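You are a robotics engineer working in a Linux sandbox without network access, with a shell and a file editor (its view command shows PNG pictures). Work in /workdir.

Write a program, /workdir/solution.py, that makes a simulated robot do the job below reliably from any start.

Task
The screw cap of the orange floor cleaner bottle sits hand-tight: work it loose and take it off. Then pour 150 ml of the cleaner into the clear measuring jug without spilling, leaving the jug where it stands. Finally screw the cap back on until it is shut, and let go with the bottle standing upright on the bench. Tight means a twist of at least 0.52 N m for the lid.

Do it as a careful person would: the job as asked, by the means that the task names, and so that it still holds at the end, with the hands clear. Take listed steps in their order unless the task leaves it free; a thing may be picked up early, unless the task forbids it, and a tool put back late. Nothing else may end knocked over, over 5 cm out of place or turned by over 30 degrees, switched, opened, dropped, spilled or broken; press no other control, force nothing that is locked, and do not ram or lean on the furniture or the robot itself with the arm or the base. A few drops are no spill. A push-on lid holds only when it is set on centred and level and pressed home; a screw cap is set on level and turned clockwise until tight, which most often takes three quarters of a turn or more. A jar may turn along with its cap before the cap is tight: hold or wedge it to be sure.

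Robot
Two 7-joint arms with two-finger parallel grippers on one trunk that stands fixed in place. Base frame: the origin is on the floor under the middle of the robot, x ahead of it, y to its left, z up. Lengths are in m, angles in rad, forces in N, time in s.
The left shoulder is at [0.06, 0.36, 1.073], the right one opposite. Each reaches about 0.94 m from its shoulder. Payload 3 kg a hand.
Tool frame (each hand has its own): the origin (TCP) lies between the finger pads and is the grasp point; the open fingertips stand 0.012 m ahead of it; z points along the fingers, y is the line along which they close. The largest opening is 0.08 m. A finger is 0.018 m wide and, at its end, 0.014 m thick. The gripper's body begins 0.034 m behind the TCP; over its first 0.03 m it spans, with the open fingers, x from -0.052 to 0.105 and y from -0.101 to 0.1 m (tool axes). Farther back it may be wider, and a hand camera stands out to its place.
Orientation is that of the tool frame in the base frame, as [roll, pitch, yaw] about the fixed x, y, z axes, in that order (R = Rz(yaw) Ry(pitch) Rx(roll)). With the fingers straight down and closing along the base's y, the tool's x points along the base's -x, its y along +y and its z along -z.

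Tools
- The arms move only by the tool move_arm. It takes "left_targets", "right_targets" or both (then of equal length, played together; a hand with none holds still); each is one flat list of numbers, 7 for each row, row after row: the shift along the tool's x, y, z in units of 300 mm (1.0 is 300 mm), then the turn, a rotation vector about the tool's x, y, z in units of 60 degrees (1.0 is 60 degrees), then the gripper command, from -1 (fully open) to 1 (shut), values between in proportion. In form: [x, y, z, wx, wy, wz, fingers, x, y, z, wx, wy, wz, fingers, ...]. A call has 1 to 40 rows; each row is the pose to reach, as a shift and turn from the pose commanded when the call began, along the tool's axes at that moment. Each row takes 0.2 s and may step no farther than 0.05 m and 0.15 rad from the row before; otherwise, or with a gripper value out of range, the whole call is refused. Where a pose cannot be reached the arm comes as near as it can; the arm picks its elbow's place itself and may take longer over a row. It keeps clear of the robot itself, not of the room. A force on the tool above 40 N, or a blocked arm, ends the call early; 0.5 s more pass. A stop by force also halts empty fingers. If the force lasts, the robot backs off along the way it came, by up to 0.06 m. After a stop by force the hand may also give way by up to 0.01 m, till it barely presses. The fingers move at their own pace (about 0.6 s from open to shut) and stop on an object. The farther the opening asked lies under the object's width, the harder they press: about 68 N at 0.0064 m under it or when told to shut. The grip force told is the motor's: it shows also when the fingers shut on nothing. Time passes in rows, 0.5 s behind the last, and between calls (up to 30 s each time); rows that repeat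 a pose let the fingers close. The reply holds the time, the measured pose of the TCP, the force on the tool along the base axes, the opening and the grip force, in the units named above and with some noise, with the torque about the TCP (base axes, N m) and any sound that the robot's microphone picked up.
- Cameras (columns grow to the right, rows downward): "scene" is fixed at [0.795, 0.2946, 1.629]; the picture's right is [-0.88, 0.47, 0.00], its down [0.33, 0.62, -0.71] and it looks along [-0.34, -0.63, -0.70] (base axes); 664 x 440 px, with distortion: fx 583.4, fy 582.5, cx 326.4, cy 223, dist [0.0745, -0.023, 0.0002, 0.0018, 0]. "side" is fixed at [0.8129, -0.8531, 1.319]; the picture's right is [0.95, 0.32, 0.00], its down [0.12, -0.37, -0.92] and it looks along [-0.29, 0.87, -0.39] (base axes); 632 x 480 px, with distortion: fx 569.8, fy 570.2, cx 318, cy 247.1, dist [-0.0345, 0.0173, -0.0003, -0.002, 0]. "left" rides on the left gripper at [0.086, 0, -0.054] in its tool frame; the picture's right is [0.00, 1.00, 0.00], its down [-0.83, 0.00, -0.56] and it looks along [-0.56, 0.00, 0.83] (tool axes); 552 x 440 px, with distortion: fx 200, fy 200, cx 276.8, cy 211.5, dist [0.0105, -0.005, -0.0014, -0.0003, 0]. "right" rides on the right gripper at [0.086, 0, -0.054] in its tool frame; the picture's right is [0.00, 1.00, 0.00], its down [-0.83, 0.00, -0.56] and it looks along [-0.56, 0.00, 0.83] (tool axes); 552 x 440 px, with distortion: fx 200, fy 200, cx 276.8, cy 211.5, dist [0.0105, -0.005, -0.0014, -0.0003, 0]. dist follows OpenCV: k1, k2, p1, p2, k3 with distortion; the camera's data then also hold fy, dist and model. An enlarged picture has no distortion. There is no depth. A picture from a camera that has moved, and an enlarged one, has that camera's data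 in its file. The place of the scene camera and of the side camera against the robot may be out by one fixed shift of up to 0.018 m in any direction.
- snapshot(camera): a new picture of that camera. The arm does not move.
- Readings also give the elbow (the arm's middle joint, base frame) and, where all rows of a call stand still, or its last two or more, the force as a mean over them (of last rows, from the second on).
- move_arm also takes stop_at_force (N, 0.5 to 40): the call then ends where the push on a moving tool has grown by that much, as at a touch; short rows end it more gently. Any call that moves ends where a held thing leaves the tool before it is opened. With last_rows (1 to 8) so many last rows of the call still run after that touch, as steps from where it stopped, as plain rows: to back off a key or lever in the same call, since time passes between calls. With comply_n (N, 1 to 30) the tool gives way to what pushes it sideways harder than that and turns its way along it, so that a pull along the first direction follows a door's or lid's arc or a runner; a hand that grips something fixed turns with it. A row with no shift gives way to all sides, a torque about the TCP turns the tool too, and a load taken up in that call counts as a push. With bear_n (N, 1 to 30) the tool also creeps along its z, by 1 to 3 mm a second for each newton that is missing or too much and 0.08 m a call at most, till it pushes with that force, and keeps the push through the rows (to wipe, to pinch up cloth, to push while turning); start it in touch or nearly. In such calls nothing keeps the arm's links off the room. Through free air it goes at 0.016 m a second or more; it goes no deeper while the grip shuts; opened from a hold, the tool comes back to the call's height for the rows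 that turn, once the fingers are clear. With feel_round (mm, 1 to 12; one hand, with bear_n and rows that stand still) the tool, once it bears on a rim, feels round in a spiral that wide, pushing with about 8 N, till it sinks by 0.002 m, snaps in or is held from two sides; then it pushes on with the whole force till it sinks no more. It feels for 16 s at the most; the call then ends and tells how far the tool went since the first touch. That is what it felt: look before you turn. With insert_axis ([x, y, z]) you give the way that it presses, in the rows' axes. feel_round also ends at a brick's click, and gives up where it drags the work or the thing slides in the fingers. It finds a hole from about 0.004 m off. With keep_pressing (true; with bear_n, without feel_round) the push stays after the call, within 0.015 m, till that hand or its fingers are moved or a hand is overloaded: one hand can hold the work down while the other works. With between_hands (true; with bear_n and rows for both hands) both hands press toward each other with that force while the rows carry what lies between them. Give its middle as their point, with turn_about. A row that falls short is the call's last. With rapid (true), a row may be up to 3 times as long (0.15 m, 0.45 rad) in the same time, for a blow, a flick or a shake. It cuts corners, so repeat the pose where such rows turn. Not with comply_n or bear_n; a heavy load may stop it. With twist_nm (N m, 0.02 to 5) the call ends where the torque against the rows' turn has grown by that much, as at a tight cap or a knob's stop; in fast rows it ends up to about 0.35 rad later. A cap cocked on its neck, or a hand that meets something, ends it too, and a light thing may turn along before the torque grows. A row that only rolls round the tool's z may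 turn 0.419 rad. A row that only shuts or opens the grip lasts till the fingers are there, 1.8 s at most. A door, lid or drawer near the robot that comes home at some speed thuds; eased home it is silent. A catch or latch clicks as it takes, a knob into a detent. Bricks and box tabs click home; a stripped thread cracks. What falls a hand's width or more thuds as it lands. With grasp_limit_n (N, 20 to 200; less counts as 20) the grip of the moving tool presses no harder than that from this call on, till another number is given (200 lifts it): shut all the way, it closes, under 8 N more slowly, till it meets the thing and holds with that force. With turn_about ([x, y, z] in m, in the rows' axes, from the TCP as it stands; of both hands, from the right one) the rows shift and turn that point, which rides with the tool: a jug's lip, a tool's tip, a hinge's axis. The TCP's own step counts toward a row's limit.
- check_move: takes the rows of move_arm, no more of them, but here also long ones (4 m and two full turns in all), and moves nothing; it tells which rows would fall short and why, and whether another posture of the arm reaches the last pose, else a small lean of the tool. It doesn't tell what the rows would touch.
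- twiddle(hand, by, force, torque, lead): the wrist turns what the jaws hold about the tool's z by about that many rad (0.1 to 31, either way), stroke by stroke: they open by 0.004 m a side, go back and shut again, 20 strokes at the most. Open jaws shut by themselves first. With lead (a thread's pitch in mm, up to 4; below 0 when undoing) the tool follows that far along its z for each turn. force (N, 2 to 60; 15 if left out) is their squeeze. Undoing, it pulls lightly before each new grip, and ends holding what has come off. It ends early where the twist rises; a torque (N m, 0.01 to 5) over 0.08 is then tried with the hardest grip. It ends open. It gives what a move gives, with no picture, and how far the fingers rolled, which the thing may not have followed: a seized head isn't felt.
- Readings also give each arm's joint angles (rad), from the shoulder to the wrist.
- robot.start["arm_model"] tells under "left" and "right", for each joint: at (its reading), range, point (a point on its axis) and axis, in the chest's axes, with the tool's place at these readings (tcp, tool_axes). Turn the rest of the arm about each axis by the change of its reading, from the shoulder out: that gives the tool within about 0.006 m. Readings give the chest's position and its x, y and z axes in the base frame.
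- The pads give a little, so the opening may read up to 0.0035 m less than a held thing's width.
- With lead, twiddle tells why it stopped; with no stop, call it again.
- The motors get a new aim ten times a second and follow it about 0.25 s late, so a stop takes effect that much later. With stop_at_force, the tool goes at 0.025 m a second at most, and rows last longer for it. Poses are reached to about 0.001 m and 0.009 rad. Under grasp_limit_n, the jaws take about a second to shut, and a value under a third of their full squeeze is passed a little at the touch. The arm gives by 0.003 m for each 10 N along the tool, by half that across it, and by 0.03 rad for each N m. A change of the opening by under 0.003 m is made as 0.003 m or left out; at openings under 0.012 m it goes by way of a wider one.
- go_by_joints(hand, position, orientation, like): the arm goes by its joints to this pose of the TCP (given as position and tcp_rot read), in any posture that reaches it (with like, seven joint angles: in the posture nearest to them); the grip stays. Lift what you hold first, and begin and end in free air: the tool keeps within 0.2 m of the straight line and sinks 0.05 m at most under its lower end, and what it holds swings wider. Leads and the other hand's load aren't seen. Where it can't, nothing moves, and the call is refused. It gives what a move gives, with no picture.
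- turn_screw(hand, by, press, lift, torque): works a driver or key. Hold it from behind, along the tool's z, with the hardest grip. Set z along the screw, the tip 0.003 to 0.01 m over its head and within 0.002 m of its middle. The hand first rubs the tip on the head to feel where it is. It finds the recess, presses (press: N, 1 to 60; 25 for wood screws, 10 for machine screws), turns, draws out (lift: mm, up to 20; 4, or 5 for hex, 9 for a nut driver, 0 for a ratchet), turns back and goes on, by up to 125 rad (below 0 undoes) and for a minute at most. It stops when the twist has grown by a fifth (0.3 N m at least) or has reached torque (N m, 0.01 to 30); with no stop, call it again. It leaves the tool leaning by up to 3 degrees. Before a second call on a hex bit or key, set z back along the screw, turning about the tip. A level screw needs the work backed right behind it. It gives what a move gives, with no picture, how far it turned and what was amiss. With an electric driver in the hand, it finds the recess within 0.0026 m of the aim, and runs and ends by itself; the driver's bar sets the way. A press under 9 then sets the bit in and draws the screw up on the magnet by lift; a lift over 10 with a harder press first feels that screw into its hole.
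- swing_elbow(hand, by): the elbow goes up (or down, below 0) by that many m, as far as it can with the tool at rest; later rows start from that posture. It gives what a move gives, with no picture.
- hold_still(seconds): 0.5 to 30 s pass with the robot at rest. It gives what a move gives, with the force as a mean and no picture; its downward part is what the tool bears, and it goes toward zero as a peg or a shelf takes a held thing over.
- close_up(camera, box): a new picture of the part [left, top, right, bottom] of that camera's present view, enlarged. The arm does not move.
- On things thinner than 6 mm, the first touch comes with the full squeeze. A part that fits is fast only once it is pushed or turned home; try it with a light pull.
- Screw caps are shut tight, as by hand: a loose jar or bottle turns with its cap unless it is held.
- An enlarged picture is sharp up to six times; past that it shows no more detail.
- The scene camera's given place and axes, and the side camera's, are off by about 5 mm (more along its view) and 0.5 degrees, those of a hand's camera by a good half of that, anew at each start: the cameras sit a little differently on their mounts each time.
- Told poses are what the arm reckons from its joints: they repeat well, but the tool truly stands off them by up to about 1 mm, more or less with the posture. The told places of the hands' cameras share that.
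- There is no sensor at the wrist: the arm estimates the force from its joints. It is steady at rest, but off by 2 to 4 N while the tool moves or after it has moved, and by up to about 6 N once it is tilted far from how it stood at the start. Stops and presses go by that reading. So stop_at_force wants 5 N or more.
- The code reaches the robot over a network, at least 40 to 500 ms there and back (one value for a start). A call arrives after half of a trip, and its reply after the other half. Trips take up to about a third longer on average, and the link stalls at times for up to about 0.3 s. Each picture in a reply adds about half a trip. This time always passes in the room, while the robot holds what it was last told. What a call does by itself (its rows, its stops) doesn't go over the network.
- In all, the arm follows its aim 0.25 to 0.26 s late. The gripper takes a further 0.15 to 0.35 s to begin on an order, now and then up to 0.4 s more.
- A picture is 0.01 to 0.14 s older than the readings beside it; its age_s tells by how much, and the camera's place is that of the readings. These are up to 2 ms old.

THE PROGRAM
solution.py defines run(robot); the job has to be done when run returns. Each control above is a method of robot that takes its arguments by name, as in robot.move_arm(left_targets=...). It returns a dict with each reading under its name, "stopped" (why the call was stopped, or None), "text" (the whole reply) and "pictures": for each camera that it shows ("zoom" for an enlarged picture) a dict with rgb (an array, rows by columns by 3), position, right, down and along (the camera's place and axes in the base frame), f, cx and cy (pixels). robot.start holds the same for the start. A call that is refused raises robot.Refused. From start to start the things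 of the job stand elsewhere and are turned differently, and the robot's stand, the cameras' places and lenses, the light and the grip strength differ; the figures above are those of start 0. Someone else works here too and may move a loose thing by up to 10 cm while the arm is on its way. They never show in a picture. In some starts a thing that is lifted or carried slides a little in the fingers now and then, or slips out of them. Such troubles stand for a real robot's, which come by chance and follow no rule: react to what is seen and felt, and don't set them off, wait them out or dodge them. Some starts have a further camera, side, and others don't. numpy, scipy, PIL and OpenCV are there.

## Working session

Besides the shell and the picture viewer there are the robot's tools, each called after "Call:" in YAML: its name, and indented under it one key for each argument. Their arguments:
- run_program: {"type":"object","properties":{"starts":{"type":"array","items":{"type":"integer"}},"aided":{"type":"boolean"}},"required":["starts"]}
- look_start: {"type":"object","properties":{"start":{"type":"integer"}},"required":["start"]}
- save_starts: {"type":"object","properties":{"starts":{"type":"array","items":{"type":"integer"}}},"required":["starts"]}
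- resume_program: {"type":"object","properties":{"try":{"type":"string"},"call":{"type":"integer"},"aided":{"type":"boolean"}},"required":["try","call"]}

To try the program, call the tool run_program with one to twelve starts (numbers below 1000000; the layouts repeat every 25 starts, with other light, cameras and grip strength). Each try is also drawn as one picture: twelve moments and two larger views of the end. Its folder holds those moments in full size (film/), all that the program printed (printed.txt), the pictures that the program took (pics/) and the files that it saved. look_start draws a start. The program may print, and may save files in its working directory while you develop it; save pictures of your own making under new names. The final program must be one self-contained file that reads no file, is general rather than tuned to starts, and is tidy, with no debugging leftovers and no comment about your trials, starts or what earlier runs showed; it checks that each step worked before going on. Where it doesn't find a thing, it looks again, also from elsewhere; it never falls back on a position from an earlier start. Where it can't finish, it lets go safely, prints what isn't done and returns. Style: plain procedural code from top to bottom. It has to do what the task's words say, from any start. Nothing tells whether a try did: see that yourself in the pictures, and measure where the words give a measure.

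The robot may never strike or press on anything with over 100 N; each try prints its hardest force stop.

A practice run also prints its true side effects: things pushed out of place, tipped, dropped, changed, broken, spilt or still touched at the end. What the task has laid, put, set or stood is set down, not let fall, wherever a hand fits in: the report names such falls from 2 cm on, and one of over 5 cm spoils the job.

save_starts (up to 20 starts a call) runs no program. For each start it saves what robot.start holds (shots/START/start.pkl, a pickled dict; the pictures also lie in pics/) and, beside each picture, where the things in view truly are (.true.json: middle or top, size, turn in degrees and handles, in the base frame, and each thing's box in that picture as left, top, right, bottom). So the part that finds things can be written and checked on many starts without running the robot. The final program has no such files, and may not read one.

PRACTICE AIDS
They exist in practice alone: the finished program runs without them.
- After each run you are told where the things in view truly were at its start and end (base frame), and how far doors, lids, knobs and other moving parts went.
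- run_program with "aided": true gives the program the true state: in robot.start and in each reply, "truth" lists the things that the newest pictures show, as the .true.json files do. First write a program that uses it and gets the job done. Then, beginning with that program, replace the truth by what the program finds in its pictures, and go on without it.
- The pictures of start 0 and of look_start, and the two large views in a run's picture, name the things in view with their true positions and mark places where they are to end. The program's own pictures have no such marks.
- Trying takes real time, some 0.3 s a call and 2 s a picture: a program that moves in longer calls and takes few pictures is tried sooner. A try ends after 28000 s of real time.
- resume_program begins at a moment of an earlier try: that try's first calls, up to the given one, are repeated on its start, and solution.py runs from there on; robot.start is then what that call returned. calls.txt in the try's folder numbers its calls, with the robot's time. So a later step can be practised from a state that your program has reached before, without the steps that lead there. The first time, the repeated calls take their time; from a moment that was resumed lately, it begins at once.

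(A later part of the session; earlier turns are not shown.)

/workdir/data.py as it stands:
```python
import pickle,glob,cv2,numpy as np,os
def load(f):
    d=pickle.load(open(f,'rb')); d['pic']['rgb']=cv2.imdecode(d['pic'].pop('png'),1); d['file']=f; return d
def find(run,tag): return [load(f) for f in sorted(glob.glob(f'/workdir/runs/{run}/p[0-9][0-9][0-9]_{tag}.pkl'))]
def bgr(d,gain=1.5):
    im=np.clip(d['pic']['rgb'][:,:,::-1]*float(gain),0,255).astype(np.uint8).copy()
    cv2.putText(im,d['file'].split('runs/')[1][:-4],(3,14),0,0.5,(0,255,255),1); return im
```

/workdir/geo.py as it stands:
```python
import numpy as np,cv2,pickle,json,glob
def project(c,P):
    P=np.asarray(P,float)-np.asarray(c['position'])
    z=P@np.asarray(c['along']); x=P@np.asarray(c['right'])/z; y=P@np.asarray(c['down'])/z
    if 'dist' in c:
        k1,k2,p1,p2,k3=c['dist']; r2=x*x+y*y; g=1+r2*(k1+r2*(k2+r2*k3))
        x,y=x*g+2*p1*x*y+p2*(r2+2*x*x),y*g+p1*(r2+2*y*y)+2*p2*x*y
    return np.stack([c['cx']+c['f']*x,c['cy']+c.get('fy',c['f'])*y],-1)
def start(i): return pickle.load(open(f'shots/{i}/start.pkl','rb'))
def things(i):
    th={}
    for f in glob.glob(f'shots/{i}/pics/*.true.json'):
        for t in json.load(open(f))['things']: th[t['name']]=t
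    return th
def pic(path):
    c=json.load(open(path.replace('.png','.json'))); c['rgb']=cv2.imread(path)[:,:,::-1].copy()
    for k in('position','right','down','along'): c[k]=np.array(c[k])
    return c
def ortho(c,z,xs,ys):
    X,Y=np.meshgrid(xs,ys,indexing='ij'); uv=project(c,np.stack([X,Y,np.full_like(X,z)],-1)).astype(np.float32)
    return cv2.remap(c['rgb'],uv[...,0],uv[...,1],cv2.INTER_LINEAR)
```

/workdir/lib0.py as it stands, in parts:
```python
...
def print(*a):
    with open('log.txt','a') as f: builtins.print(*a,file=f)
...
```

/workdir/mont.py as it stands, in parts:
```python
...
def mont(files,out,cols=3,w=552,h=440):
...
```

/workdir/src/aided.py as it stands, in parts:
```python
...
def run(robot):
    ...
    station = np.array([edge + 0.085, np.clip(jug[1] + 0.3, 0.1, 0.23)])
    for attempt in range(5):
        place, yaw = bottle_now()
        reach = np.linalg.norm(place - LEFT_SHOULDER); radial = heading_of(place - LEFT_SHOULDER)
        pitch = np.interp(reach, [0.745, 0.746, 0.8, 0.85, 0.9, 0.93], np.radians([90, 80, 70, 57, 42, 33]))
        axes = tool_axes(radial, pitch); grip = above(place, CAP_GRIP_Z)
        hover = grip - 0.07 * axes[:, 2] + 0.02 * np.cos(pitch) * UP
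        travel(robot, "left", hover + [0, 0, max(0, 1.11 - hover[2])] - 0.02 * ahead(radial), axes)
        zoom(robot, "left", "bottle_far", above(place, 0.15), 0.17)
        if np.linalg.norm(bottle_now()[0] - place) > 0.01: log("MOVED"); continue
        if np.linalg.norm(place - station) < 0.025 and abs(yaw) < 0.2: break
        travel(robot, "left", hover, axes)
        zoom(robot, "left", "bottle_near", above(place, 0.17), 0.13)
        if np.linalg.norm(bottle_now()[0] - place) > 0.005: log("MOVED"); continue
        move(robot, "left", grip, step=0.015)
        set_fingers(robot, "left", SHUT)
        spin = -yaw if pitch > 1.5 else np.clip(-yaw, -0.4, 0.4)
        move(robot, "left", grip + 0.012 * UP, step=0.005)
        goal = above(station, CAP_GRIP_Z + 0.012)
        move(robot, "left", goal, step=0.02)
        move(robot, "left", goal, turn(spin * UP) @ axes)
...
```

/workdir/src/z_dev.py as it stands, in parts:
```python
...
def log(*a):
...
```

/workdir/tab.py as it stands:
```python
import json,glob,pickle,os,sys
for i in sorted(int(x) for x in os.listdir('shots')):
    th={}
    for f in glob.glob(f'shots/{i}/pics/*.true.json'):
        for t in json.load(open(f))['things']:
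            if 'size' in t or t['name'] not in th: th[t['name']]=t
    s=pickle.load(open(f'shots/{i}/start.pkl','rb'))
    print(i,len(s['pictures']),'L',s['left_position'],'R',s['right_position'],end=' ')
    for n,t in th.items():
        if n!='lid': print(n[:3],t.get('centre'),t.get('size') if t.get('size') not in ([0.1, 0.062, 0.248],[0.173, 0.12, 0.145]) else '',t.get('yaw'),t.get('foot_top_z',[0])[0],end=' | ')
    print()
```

View /workdir/v/a.png

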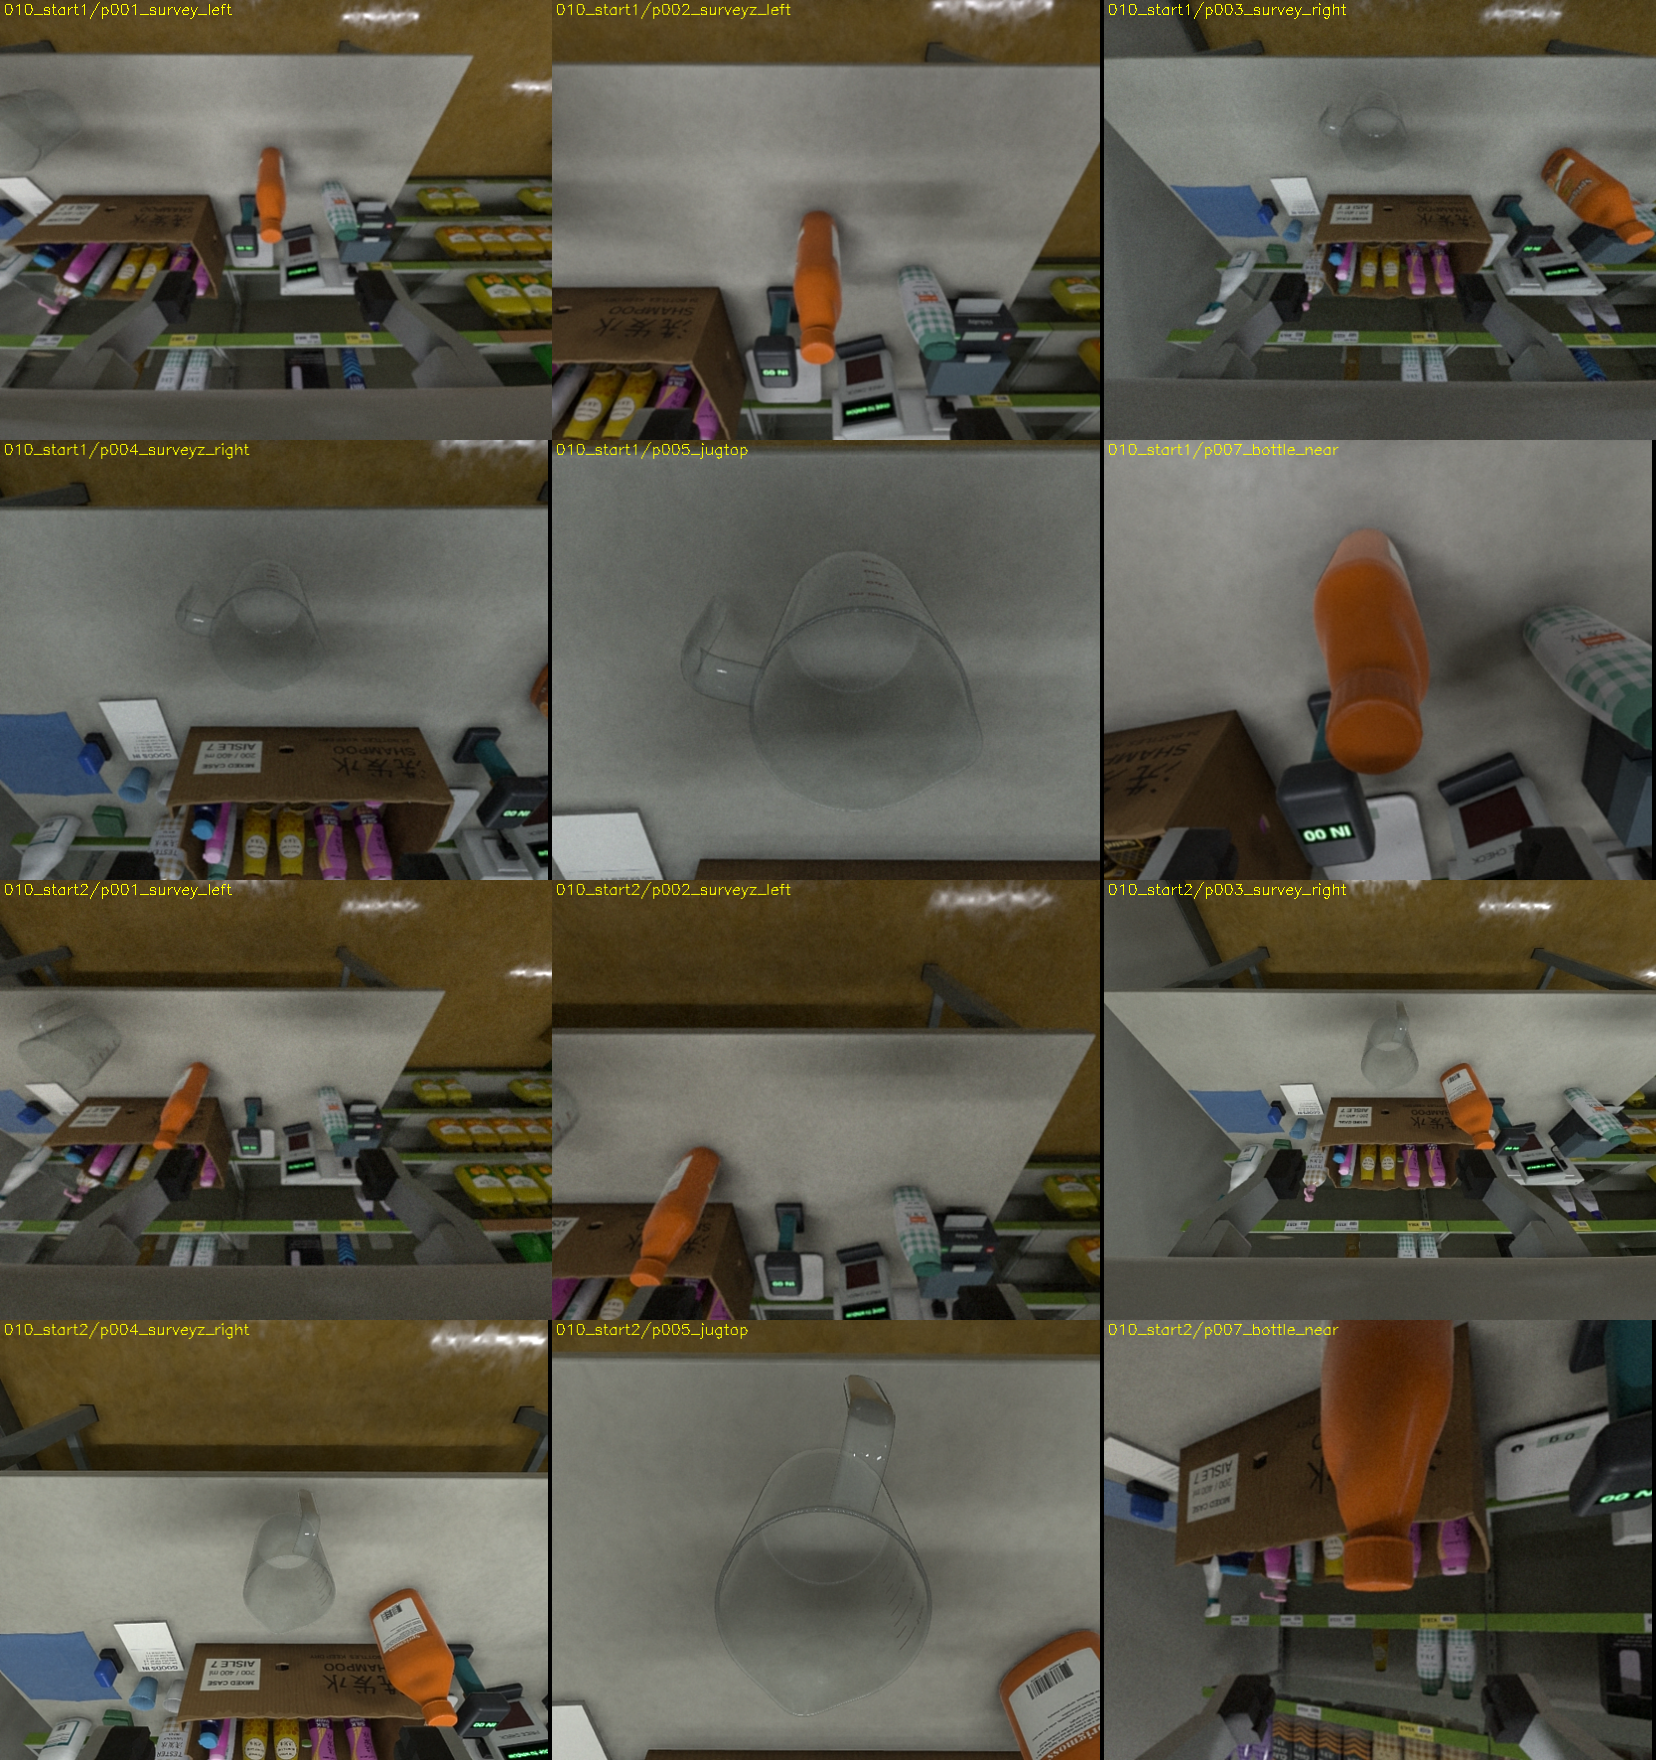

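```bash
cd /workdir && cat > m1.py <<'E'
from data import *; from mont import mont
ims=[]
for run,tags in (('010_start2',('st_a','cap_a','cap_b','mouth_a','mouthw_a','jugcheck','jugside','tilted','final')),):
    for tag in tags:
        ims.append(bgr(find(run,tag)[0],1.3))
mont(ims,'v/a.png',3)
E
python3 m1.py; python3 tab.py | head -30
```

```text
0 4 L [0.4783, 0.0803, 1.2319] R [0.5435, -0.4139, 1.2355] flo [0.676, -0.081, 0.884]  177.0 0.76 | mea [0.711, -0.26, 0.832]  107.0 0.76 | 
1 4 L [0.4965, 0.2756, 1.2286] R [0.4986, -0.147, 1.1556] flo [0.789, 0.212, 0.884]  7.0 0.76 | mea [0.659, -0.28, 0.832]  -105.0 0.76 | 
2 4 L [0.5249, 0.2284, 1.1772] R [0.5399, -0.34, 1.145] flo [0.891, -0.023, 0.884]  134.0 0.76 | mea [0.745, -0.229, 0.832]  166.0 0.76 | 
3 4 L [0.4792, 0.2013, 1.1867] R [0.5737, -0.2104, 1.1442] flo [0.74, 0.146, 0.884]  -13.0 0.76 | mea [0.78, -0.276, 0.832]  177.0 0.76 | 
4 4 L [0.4873, 0.238, 1.2007] R [0.482, -0.1802, 1.2453] flo [0.823, 0.145, 0.884]  25.0 0.76 | mea [0.798, -0.183, 0.832]  -66.0 0.76 | 
5 4 L [0.4714, 0.1164, 1.2033] R [0.4884, -0.3376, 1.1997] flo [0.724, -0.037, 0.884]  110.0 0.76 | mea [0.835, -0.227, 0.832]  -5.0 0.76 | 
6 4 L [0.5937, 0.269, 1.1727] R [0.4856, -0.1911, 1.2181] flo [0.668, 0.162, 0.884]  -67.0 0.76 | mea [0.776, -0.172, 0.832]  -107.0 0.76 | ret [0.915, 0.385, 0.945] None None 0 | 
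7 4 L [0.517, 0.264, 1.1714] R [0.495, -0.1801, 1.2219] flo [0.806, 0.156, 0.884]  -170.0 0.76 | mea [0.743, -0.092, 0.832]  -143.0 0.76 | 
8 4 L [0.4915, 0.39, 1.2367] R [0.5566, -0.0435, 1.1434] flo [0.655, 0.32, 0.884]  -121.0 0.76 | mea [0.635, -0.225, 0.832]  -172.0 0.76 | 
9 4 L [0.498, 0.1589, 1.1818] R [0.458, -0.2334, 1.1972] flo [0.863, -0.004, 0.884]  -169.0 0.76 | mea [0.777, -0.367, 0.832]  -85.0 0.76 | 
10 4 L [0.5963, 0.2083, 1.1876] R [0.5034, -0.1939, 1.2453] flo [0.697, 0.105, 0.884]  -105.0 0.76 | mea [0.763, -0.276, 0.832]  123.0 0.76 | ret [0.915, 0.385, 0.945] None None 0 | 
11 4 L [0.3761, 0.4055, 1.1852] R [0.5755, -0.0198, 1.1838] flo [0.641, 0.308, 0.884]  -115.0 0.76 | mea [0.764, -0.008, 0.832]  -60.0 0.76 | 
12 4 L [0.4843, 0.454, 1.1685] R [0.534, -0.0669, 1.2404] flo [0.734, 0.395, 0.884]  -160.0 0.76 | mea [0.799, -0.185, 0.832]  47.0 0.76 | 
13 4 L [0.5212, 0.231, 1.2128] R [0.4823, -0.1808, 1.1659] flo [0.773, 0.098, 0.884]  -167.0 0.76 | mea [0.701, -0.175, 0.832]  28.0 0.76 | 
14 4 L [0.5538, 0.1627, 1.1868] R [0.5334, -0.1975, 1.1487] flo [0.641, 0.075, 0.884]  -103.0 0.76 | mea [0.763, -0.332, 0.832]  -69.0 0.76 | 
15 4 L [0.469, 0.2712, 1.159] R [0.6505, -0.1773, 1.2231] flo [0.675, 0.082, 0.884]  -74.0 0.76 | mea [0.706, -0.097, 0.832]  -110.0 0.76 | 
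16 4 L [0.5946, 0.2337, 1.1945] R [0.5928, -0.3001, 1.2099] flo [0.775, 0.03, 0.884]  159.0 0.76 | mea [0.836, -0.17, 0.832]  87.0 0.76 | 
17 4 L [0.3866, 0.3467, 1.2081] R [0.5598, 0.0002, 1.2332] flo [0.788, 0.337, 0.884]  -18.0 0.76 | mea [0.739, 0.068, 0.832]  115.0 0.76 | 
18 4 L [0.4815, 0.4285, 1.1453] R [0.5247, -0.0402, 1.1592] flo [0.878, 0.302, 0.884]  150.0 0.76 | mea [0.797, -0.091, 0.832]  -73.0 0.76 | 
19 4 L [0.5403, 0.1305, 1.1787] R [0.4523, -0.3134, 1.1442] flo [0.746, -0.099, 0.884]  -55.0 0.76 | mea [0.694, -0.323, 0.832]  -133.0 0.76 | 
20 4 L [0.4479, 0.3716, 1.1912] R [0.5255, -0.0475, 1.2079] flo [0.785, 0.308, 0.884]  47.0 0.76 | mea [0.761, -0.024, 0.832]  -158.0 0.76 | 
21 4 L [0.6584, 0.2015, 1.2059] R [0.5255, -0.3117, 1.1686] flo [0.774, 0.116, 0.884]  149.0 0.76 | mea [0.693, -0.5, 0.832]  -87.0 0.76 | ret [0.915, 0.385, 0.945] None None 0 | 
22 4 L [0.4543, 0.4338, 1.1648] R [0.5971, -0.0803, 1.2027] flo [0.815, 0.435, 0.884]  -61.0 0.76 | mea [0.804, -0.216, 0.832]  118.0 0.76 | 
23 4 L [0.5961, 0.2328, 1.2187] R [0.51, -0.2398, 1.2127] flo [0.828, 0.136, 0.884]  44.0 0.76 | mea [0.727, -0.283, 0.832]  59.0 0.76 | ret [0.915, 0.385, 0.945] None None 0 | 
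24 4 L [0.5282, 0.244, 1.1569] R [0.5939, -0.2367, 1.229] flo [0.665, 0.121, 0.884]  176.0 0.76 | mea [0.805, -0.289, 0.832]  -130.0 0.76 | 
25 4 L [0.5303, 0.1004, 1.1804] R [0.4493, -0.2855, 1.233] flo [0.676, -0.081, 0.884]  177.0 0.76 | mea [0.711, -0.26, 0.832]  107.0 0.76 | 
26 4 L [0.4879, 0.2819, 1.162] R [0.5729, -0.165, 1.1617] flo [0.789, 0.212, 0.884]  7.0 0.76 | mea [0.659, -0.28, 0.832]  -105.0 0.76 | ret [0.865, 0.385, 0.945] None None 0 | 
27 4 L [0.5346, 0.1569, 1.1638] R [0.5284, -0.252, 1.231] flo [0.891, -0.023, 0.884]  134.0 0.76 | mea [0.745, -0.229, 0.832]  166.0 0.76 | 
28 4 L [0.4465, 0.2564, 1.1449] R [0.4688, -0.2152, 1.1642] flo [0.74, 0.146, 0.884]  -13.0 0.76 | mea [0.78, -0.276, 0.832]  177.0 0.76 | 
29 4 L [0.6062, 0.2658, 1.1565] R [0.6625, -0.1562, 1.183] flo [0.823, 0.145, 0.884]  25.0 0.76 | mea [0.798, -0.183, 0.832]  -66.0 0.76 | ret [0.915, 0.385, 0.945] None None 0 | 
```

View /workdir/v/a.png

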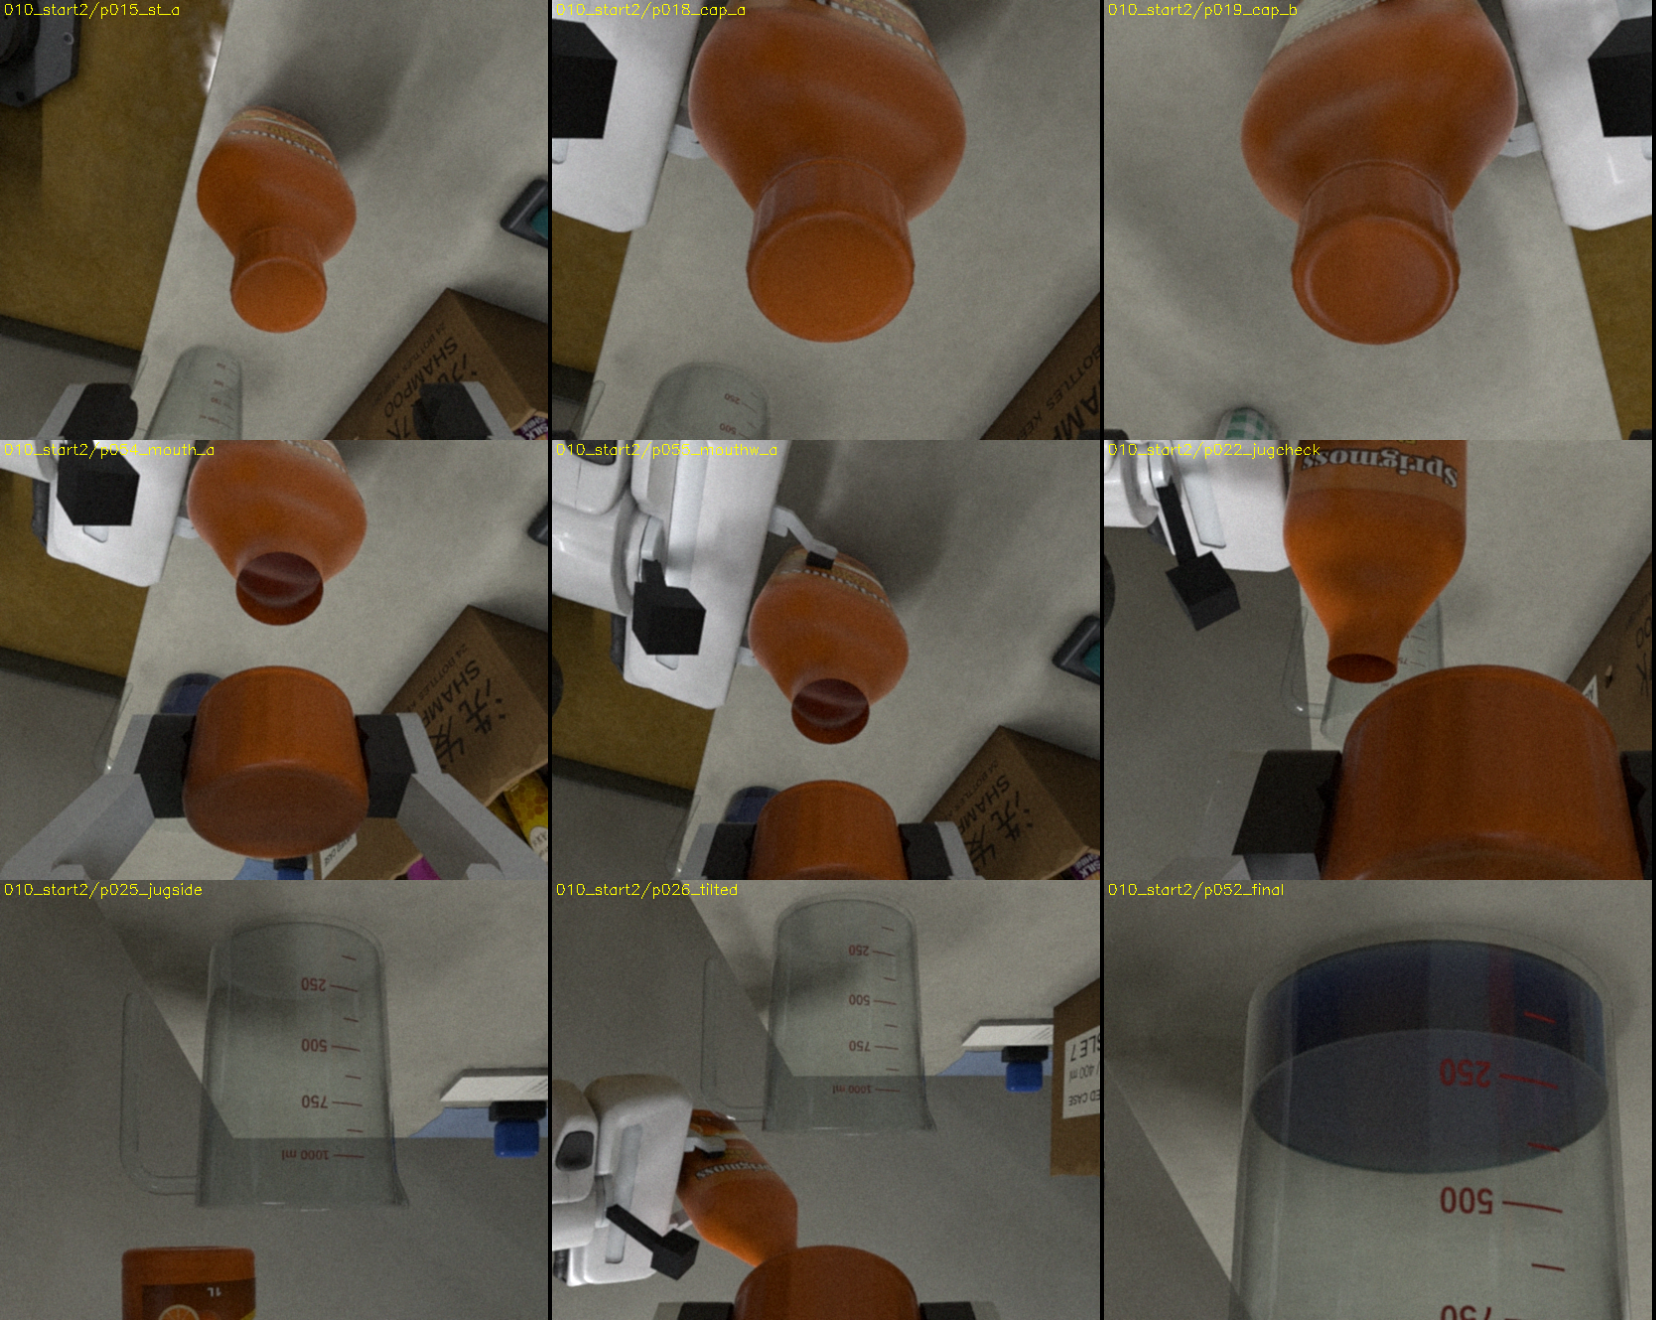

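```bash
cd /workdir && cat > c1.py <<'E'
import geo,numpy as np,cv2
for i in range(30):
    s=geo.start(i); th=geo.things(i); b=th['floor cleaner bottle']['centre']; out=[]
    for cam in('left','right'):
        c=s['pictures'][cam]; g=cv2.blur(c['rgb'].astype(np.float32),(3,3)); H,W=g.shape[:2]
        def at(P):
            uv=np.round(geo.project(c,P)).astype(int); ok=(uv[:,0]>=0)&(uv[:,0]<W)&(uv[:,1]>=0)&(uv[:,1]<H); return g[uv[ok,1],uv[ok,0]]
        w=np.median(at([[x,y,.76] for x in np.arange(.66,.8,.02) for y in np.arange(-.45,.45,.02)]),0)
        o=at([[b[0],b[1],z] for z in np.arange(.93,1.0,.01)]); f=at([[x,y,0] for x in np.arange(.25,.45,.03) for y in np.arange(-.3,.3,.03)])
        def q(x):
            if not len(x): return '   -      -  '
            x=np.median(x,0)/w; return '%.2f %.2f (%.2f)'%(np.log(x[0]/x[1]),x[2]/x[0],x[0])
        out.append('%dx%d f%.0f w=%s bot %s floor %s'%(W,H,c['f'],w.astype(int),q(o),q(f)))
    print(i,' | '.join(out))
E
python3 c1.py
```

```text
0 552x440 f200 w=[108  98  88] bot 0.70 0.12 (1.00) floor 0.21 0.44 (0.64) | 552x440 f200 w=[115 109 100] bot 0.65 0.15 (0.89) floor 0.16 0.40 (0.63)
1 552x440 f200 w=[129 129 122] bot 0.69 0.14 (1.09) floor 0.21 0.46 (0.65) | 552x440 f200 w=[105 108 103] bot 0.72 0.13 (1.10) floor 0.22 0.40 (0.63)
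2 552x440 f200 w=[110 108  99] bot -0.00 1.05 (0.16) floor 0.21 0.42 (0.62) | 552x440 f200 w=[116 117 108] bot -0.03 1.03 (0.50) floor 0.23 0.38 (0.60)
3 552x440 f200 w=[107 111 104] bot 0.69 0.15 (1.10) floor 0.19 0.46 (0.68) | 552x440 f200 w=[115 120 113] bot 0.67 0.17 (0.95) floor 0.22 0.40 (0.65)
4 552x440 f200 w=[128 121 104] bot 0.70 0.08 (0.94) floor 0.20 0.44 (0.64) | 552x440 f200 w=[133 131 116] bot 0.67 0.13 (1.20) floor 0.21 0.42 (0.63)
5 552x440 f200 w=[145 143 125] bot 0.73 0.13 (0.90) floor 0.21 0.45 (0.63) | 552x440 f200 w=[119 114  98] bot 0.73 0.08 (0.85) floor 0.23 0.38 (0.63)
6 552x440 f200 w=[118 120 109] bot 0.67 0.14 (0.95) floor 0.18 0.44 (0.68) | 552x440 f200 w=[115 112 105] bot 0.69 0.16 (1.01) floor 0.20 0.43 (0.64)
7 552x440 f200 w=[129 129 121] bot 0.70 0.12 (1.03) floor 0.20 0.47 (0.66) | 552x440 f200 w=[119 120 109] bot 0.68 0.14 (1.08) floor 0.21 0.42 (0.63)
8 552x440 f200 w=[118 118 111] bot 0.71 0.13 (0.84) floor 0.18 0.46 (0.66) | 552x440 f200 w=[84 91 89] bot 0.72 0.14 (1.31) floor 0.24 0.40 (0.69)
9 552x440 f200 w=[125 129 125] bot 0.72 0.12 (1.01) floor 0.21 0.48 (0.61) | 552x440 f200 w=[142 149 145] bot -0.05 1.02 (0.16) floor 0.22 0.42 (0.63)
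10 552x440 f200 w=[105  94  82] bot 0.75 0.09 (0.79) floor 0.19 0.41 (0.69) | 552x440 f200 w=[90 95 92] bot 0.68 0.14 (1.17) floor 0.21 0.41 (0.68)
11 552x440 f200 w=[116 108  92] bot 0.75 0.06 (0.81) floor 0.20 0.40 (0.65) | 552x440 f200 w=[112 101  85] bot 0.68 0.14 (1.29) floor 0.21 0.39 (0.64)
12 552x440 f200 w=[119 116 105] bot 0.71 0.11 (0.99) floor 0.21 0.42 (0.63) | 552x440 f200 w=[114 114 104] bot 0.70 0.13 (1.21) floor 0.22 0.43 (0.64)
13 552x440 f200 w=[121 118 106] bot 0.69 0.13 (1.06) floor 0.20 0.44 (0.68) | 552x440 f200 w=[105 101  88] bot 0.56 0.29 (1.01) floor 0.23 0.38 (0.65)
14 552x440 f200 w=[103  96  81] bot 0.72 0.07 (0.80) floor 0.20 0.39 (0.67) | 552x440 f200 w=[112 104  89] bot 0.64 0.14 (0.99) floor 0.19 0.40 (0.62)
15 552x440 f200 w=[106 105  97] bot 0.59 0.22 (1.07) floor 0.19 0.44 (0.68) | 552x440 f200 w=[98 88 80] bot 0.62 0.11 (1.12) floor 0.14 0.41 (0.71)
16 552x440 f200 w=[85 90 87] bot 0.71 0.11 (1.26) floor 0.21 0.41 (0.74) | 552x440 f200 w=[86 88 83] bot 0.71 0.14 (1.05) floor 0.23 0.36 (0.72)
17 552x440 f200 w=[123 122 113] bot 0.68 0.12 (1.26) floor 0.21 0.42 (0.61) | 552x440 f200 w=[115 112 104] bot 0.70 0.15 (1.05) floor 0.22 0.43 (0.61)
18 552x440 f200 w=[105 106  97] bot 0.72 0.09 (1.10) floor 0.22 0.40 (0.55) | 552x440 f200 w=[128 126 118] bot -0.01 1.03 (0.53) floor 0.21 0.45 (0.61)
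19 552x440 f200 w=[109 110  98] bot 0.71 0.11 (1.04) floor 0.20 0.43 (0.68) | 552x440 f200 w=[ 98 101  91] bot -0.11 1.13 (0.15) floor 0.22 0.38 (0.67)
20 552x440 f200 w=[123 130 128] bot 0.75 0.13 (0.83) floor 0.20 0.44 (0.60) | 552x440 f200 w=[119 122 119] bot 0.69 0.15 (1.22) floor 0.21 0.45 (0.60)
21 552x440 f200 w=[96 95 87] bot 0.71 0.11 (0.99) floor 0.22 0.40 (0.67) | 552x440 f200 w=[110 110 100] bot 0.68 0.15 (0.94) floor 0.23 0.38 (0.66)
22 552x440 f200 w=[135 141 132] bot 0.70 0.14 (1.06) floor 0.20 0.44 (0.67) | 552x440 f200 w=[102 103  94] bot 0.72 0.12 (1.06) floor 0.23 0.35 (0.62)
23 552x440 f200 w=[118 121 110] bot 0.71 0.12 (1.03) floor 0.20 0.44 (0.71) | 552x440 f200 w=[141 137 123] bot 0.67 0.15 (1.21) floor 0.22 0.41 (0.66)
24 552x440 f200 w=[110 105  95] bot 0.67 0.14 (1.01) floor 0.17 0.45 (0.71) | 552x440 f200 w=[91 84 75] bot 0.67 0.12 (1.05) floor 0.18 0.38 (0.68)
25 552x440 f200 w=[133 128 115] bot 0.66 0.18 (0.86) floor 0.18 0.44 (0.64) | 552x440 f200 w=[104 100  90] bot 0.69 0.13 (1.15) floor 0.22 0.37 (0.66)
26 552x440 f200 w=[107 103  90] bot 0.70 0.08 (1.23) floor 0.21 0.42 (0.69) | 552x440 f200 w=[105 104  91] bot 0.72 0.12 (1.09) floor 0.22 0.39 (0.64)
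27 552x440 f200 w=[140 141 132] bot 0.60 0.26 (0.59) floor 0.20 0.45 (0.62) | 552x440 f200 w=[138 132 118] bot 0.03 0.86 (0.13) floor 0.22 0.39 (0.59)
28 552x440 f200 w=[110 114 109] bot 0.72 0.11 (1.15) floor 0.20 0.43 (0.64) | 552x440 f200 w=[116 122 117] bot 0.69 0.14 (1.05) floor 0.22 0.43 (0.63)
29 552x440 f200 w=[ 99 101  95] bot 0.73 0.10 (0.98) floor 0.21 0.43 (0.70) | 552x440 f200 w=[119 114 103] bot 0.69 0.15 (1.26) floor 0.23 0.40 (0.72)
```

```bash
cd /workdir && cat > m1.py <<'E'
from data import *; from mont import mont; import geo
ims=[]
for run,tags in (('010_start2',('survey_left','surveyz_left','bottle_near','bottle_far','mouth_a','jugcheck')),('010_start1',('surveyz_right','bottle_near','st_a'))):
    s=find(run,'survey_left')[0]['pic']; g=s['rgb'].astype(float); uv=np.round(geo.project(s,[[x,y,.76] for x in np.arange(.66,.8,.02) for y in np.arange(-.1,.45,.02)])).astype(int)
    w=np.median(g[uv[:,1],uv[:,0]],0); print(w)
    for tag in tags:
        g=cv2.GaussianBlur(find(run,tag)[0]['pic']['rgb'].astype(np.float32),(0,0),1)/w
        q=np.log((g[...,0]+.02)/(g[...,1]+.02))
        im=cv2.applyColorMap(np.clip(q*255,0,255).astype(np.uint8),cv2.COLORMAP_TURBO); cv2.putText(im,tag,(3,14),0,0.5,(255,255,255),1)
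        for k in range(11): cv2.rectangle(im,(k*30,425),(k*30+30,440),cv2.applyColorMap(np.uint8([[k*25.5]]),cv2.COLORMAP_TURBO)[0,0].tolist(),-1)
        ims.append(im)
mont(ims,'v/a.png',3,440,352)
E
python3 m1.py
```

```text
[116. 114. 104.]
[115. 114. 108.]
```

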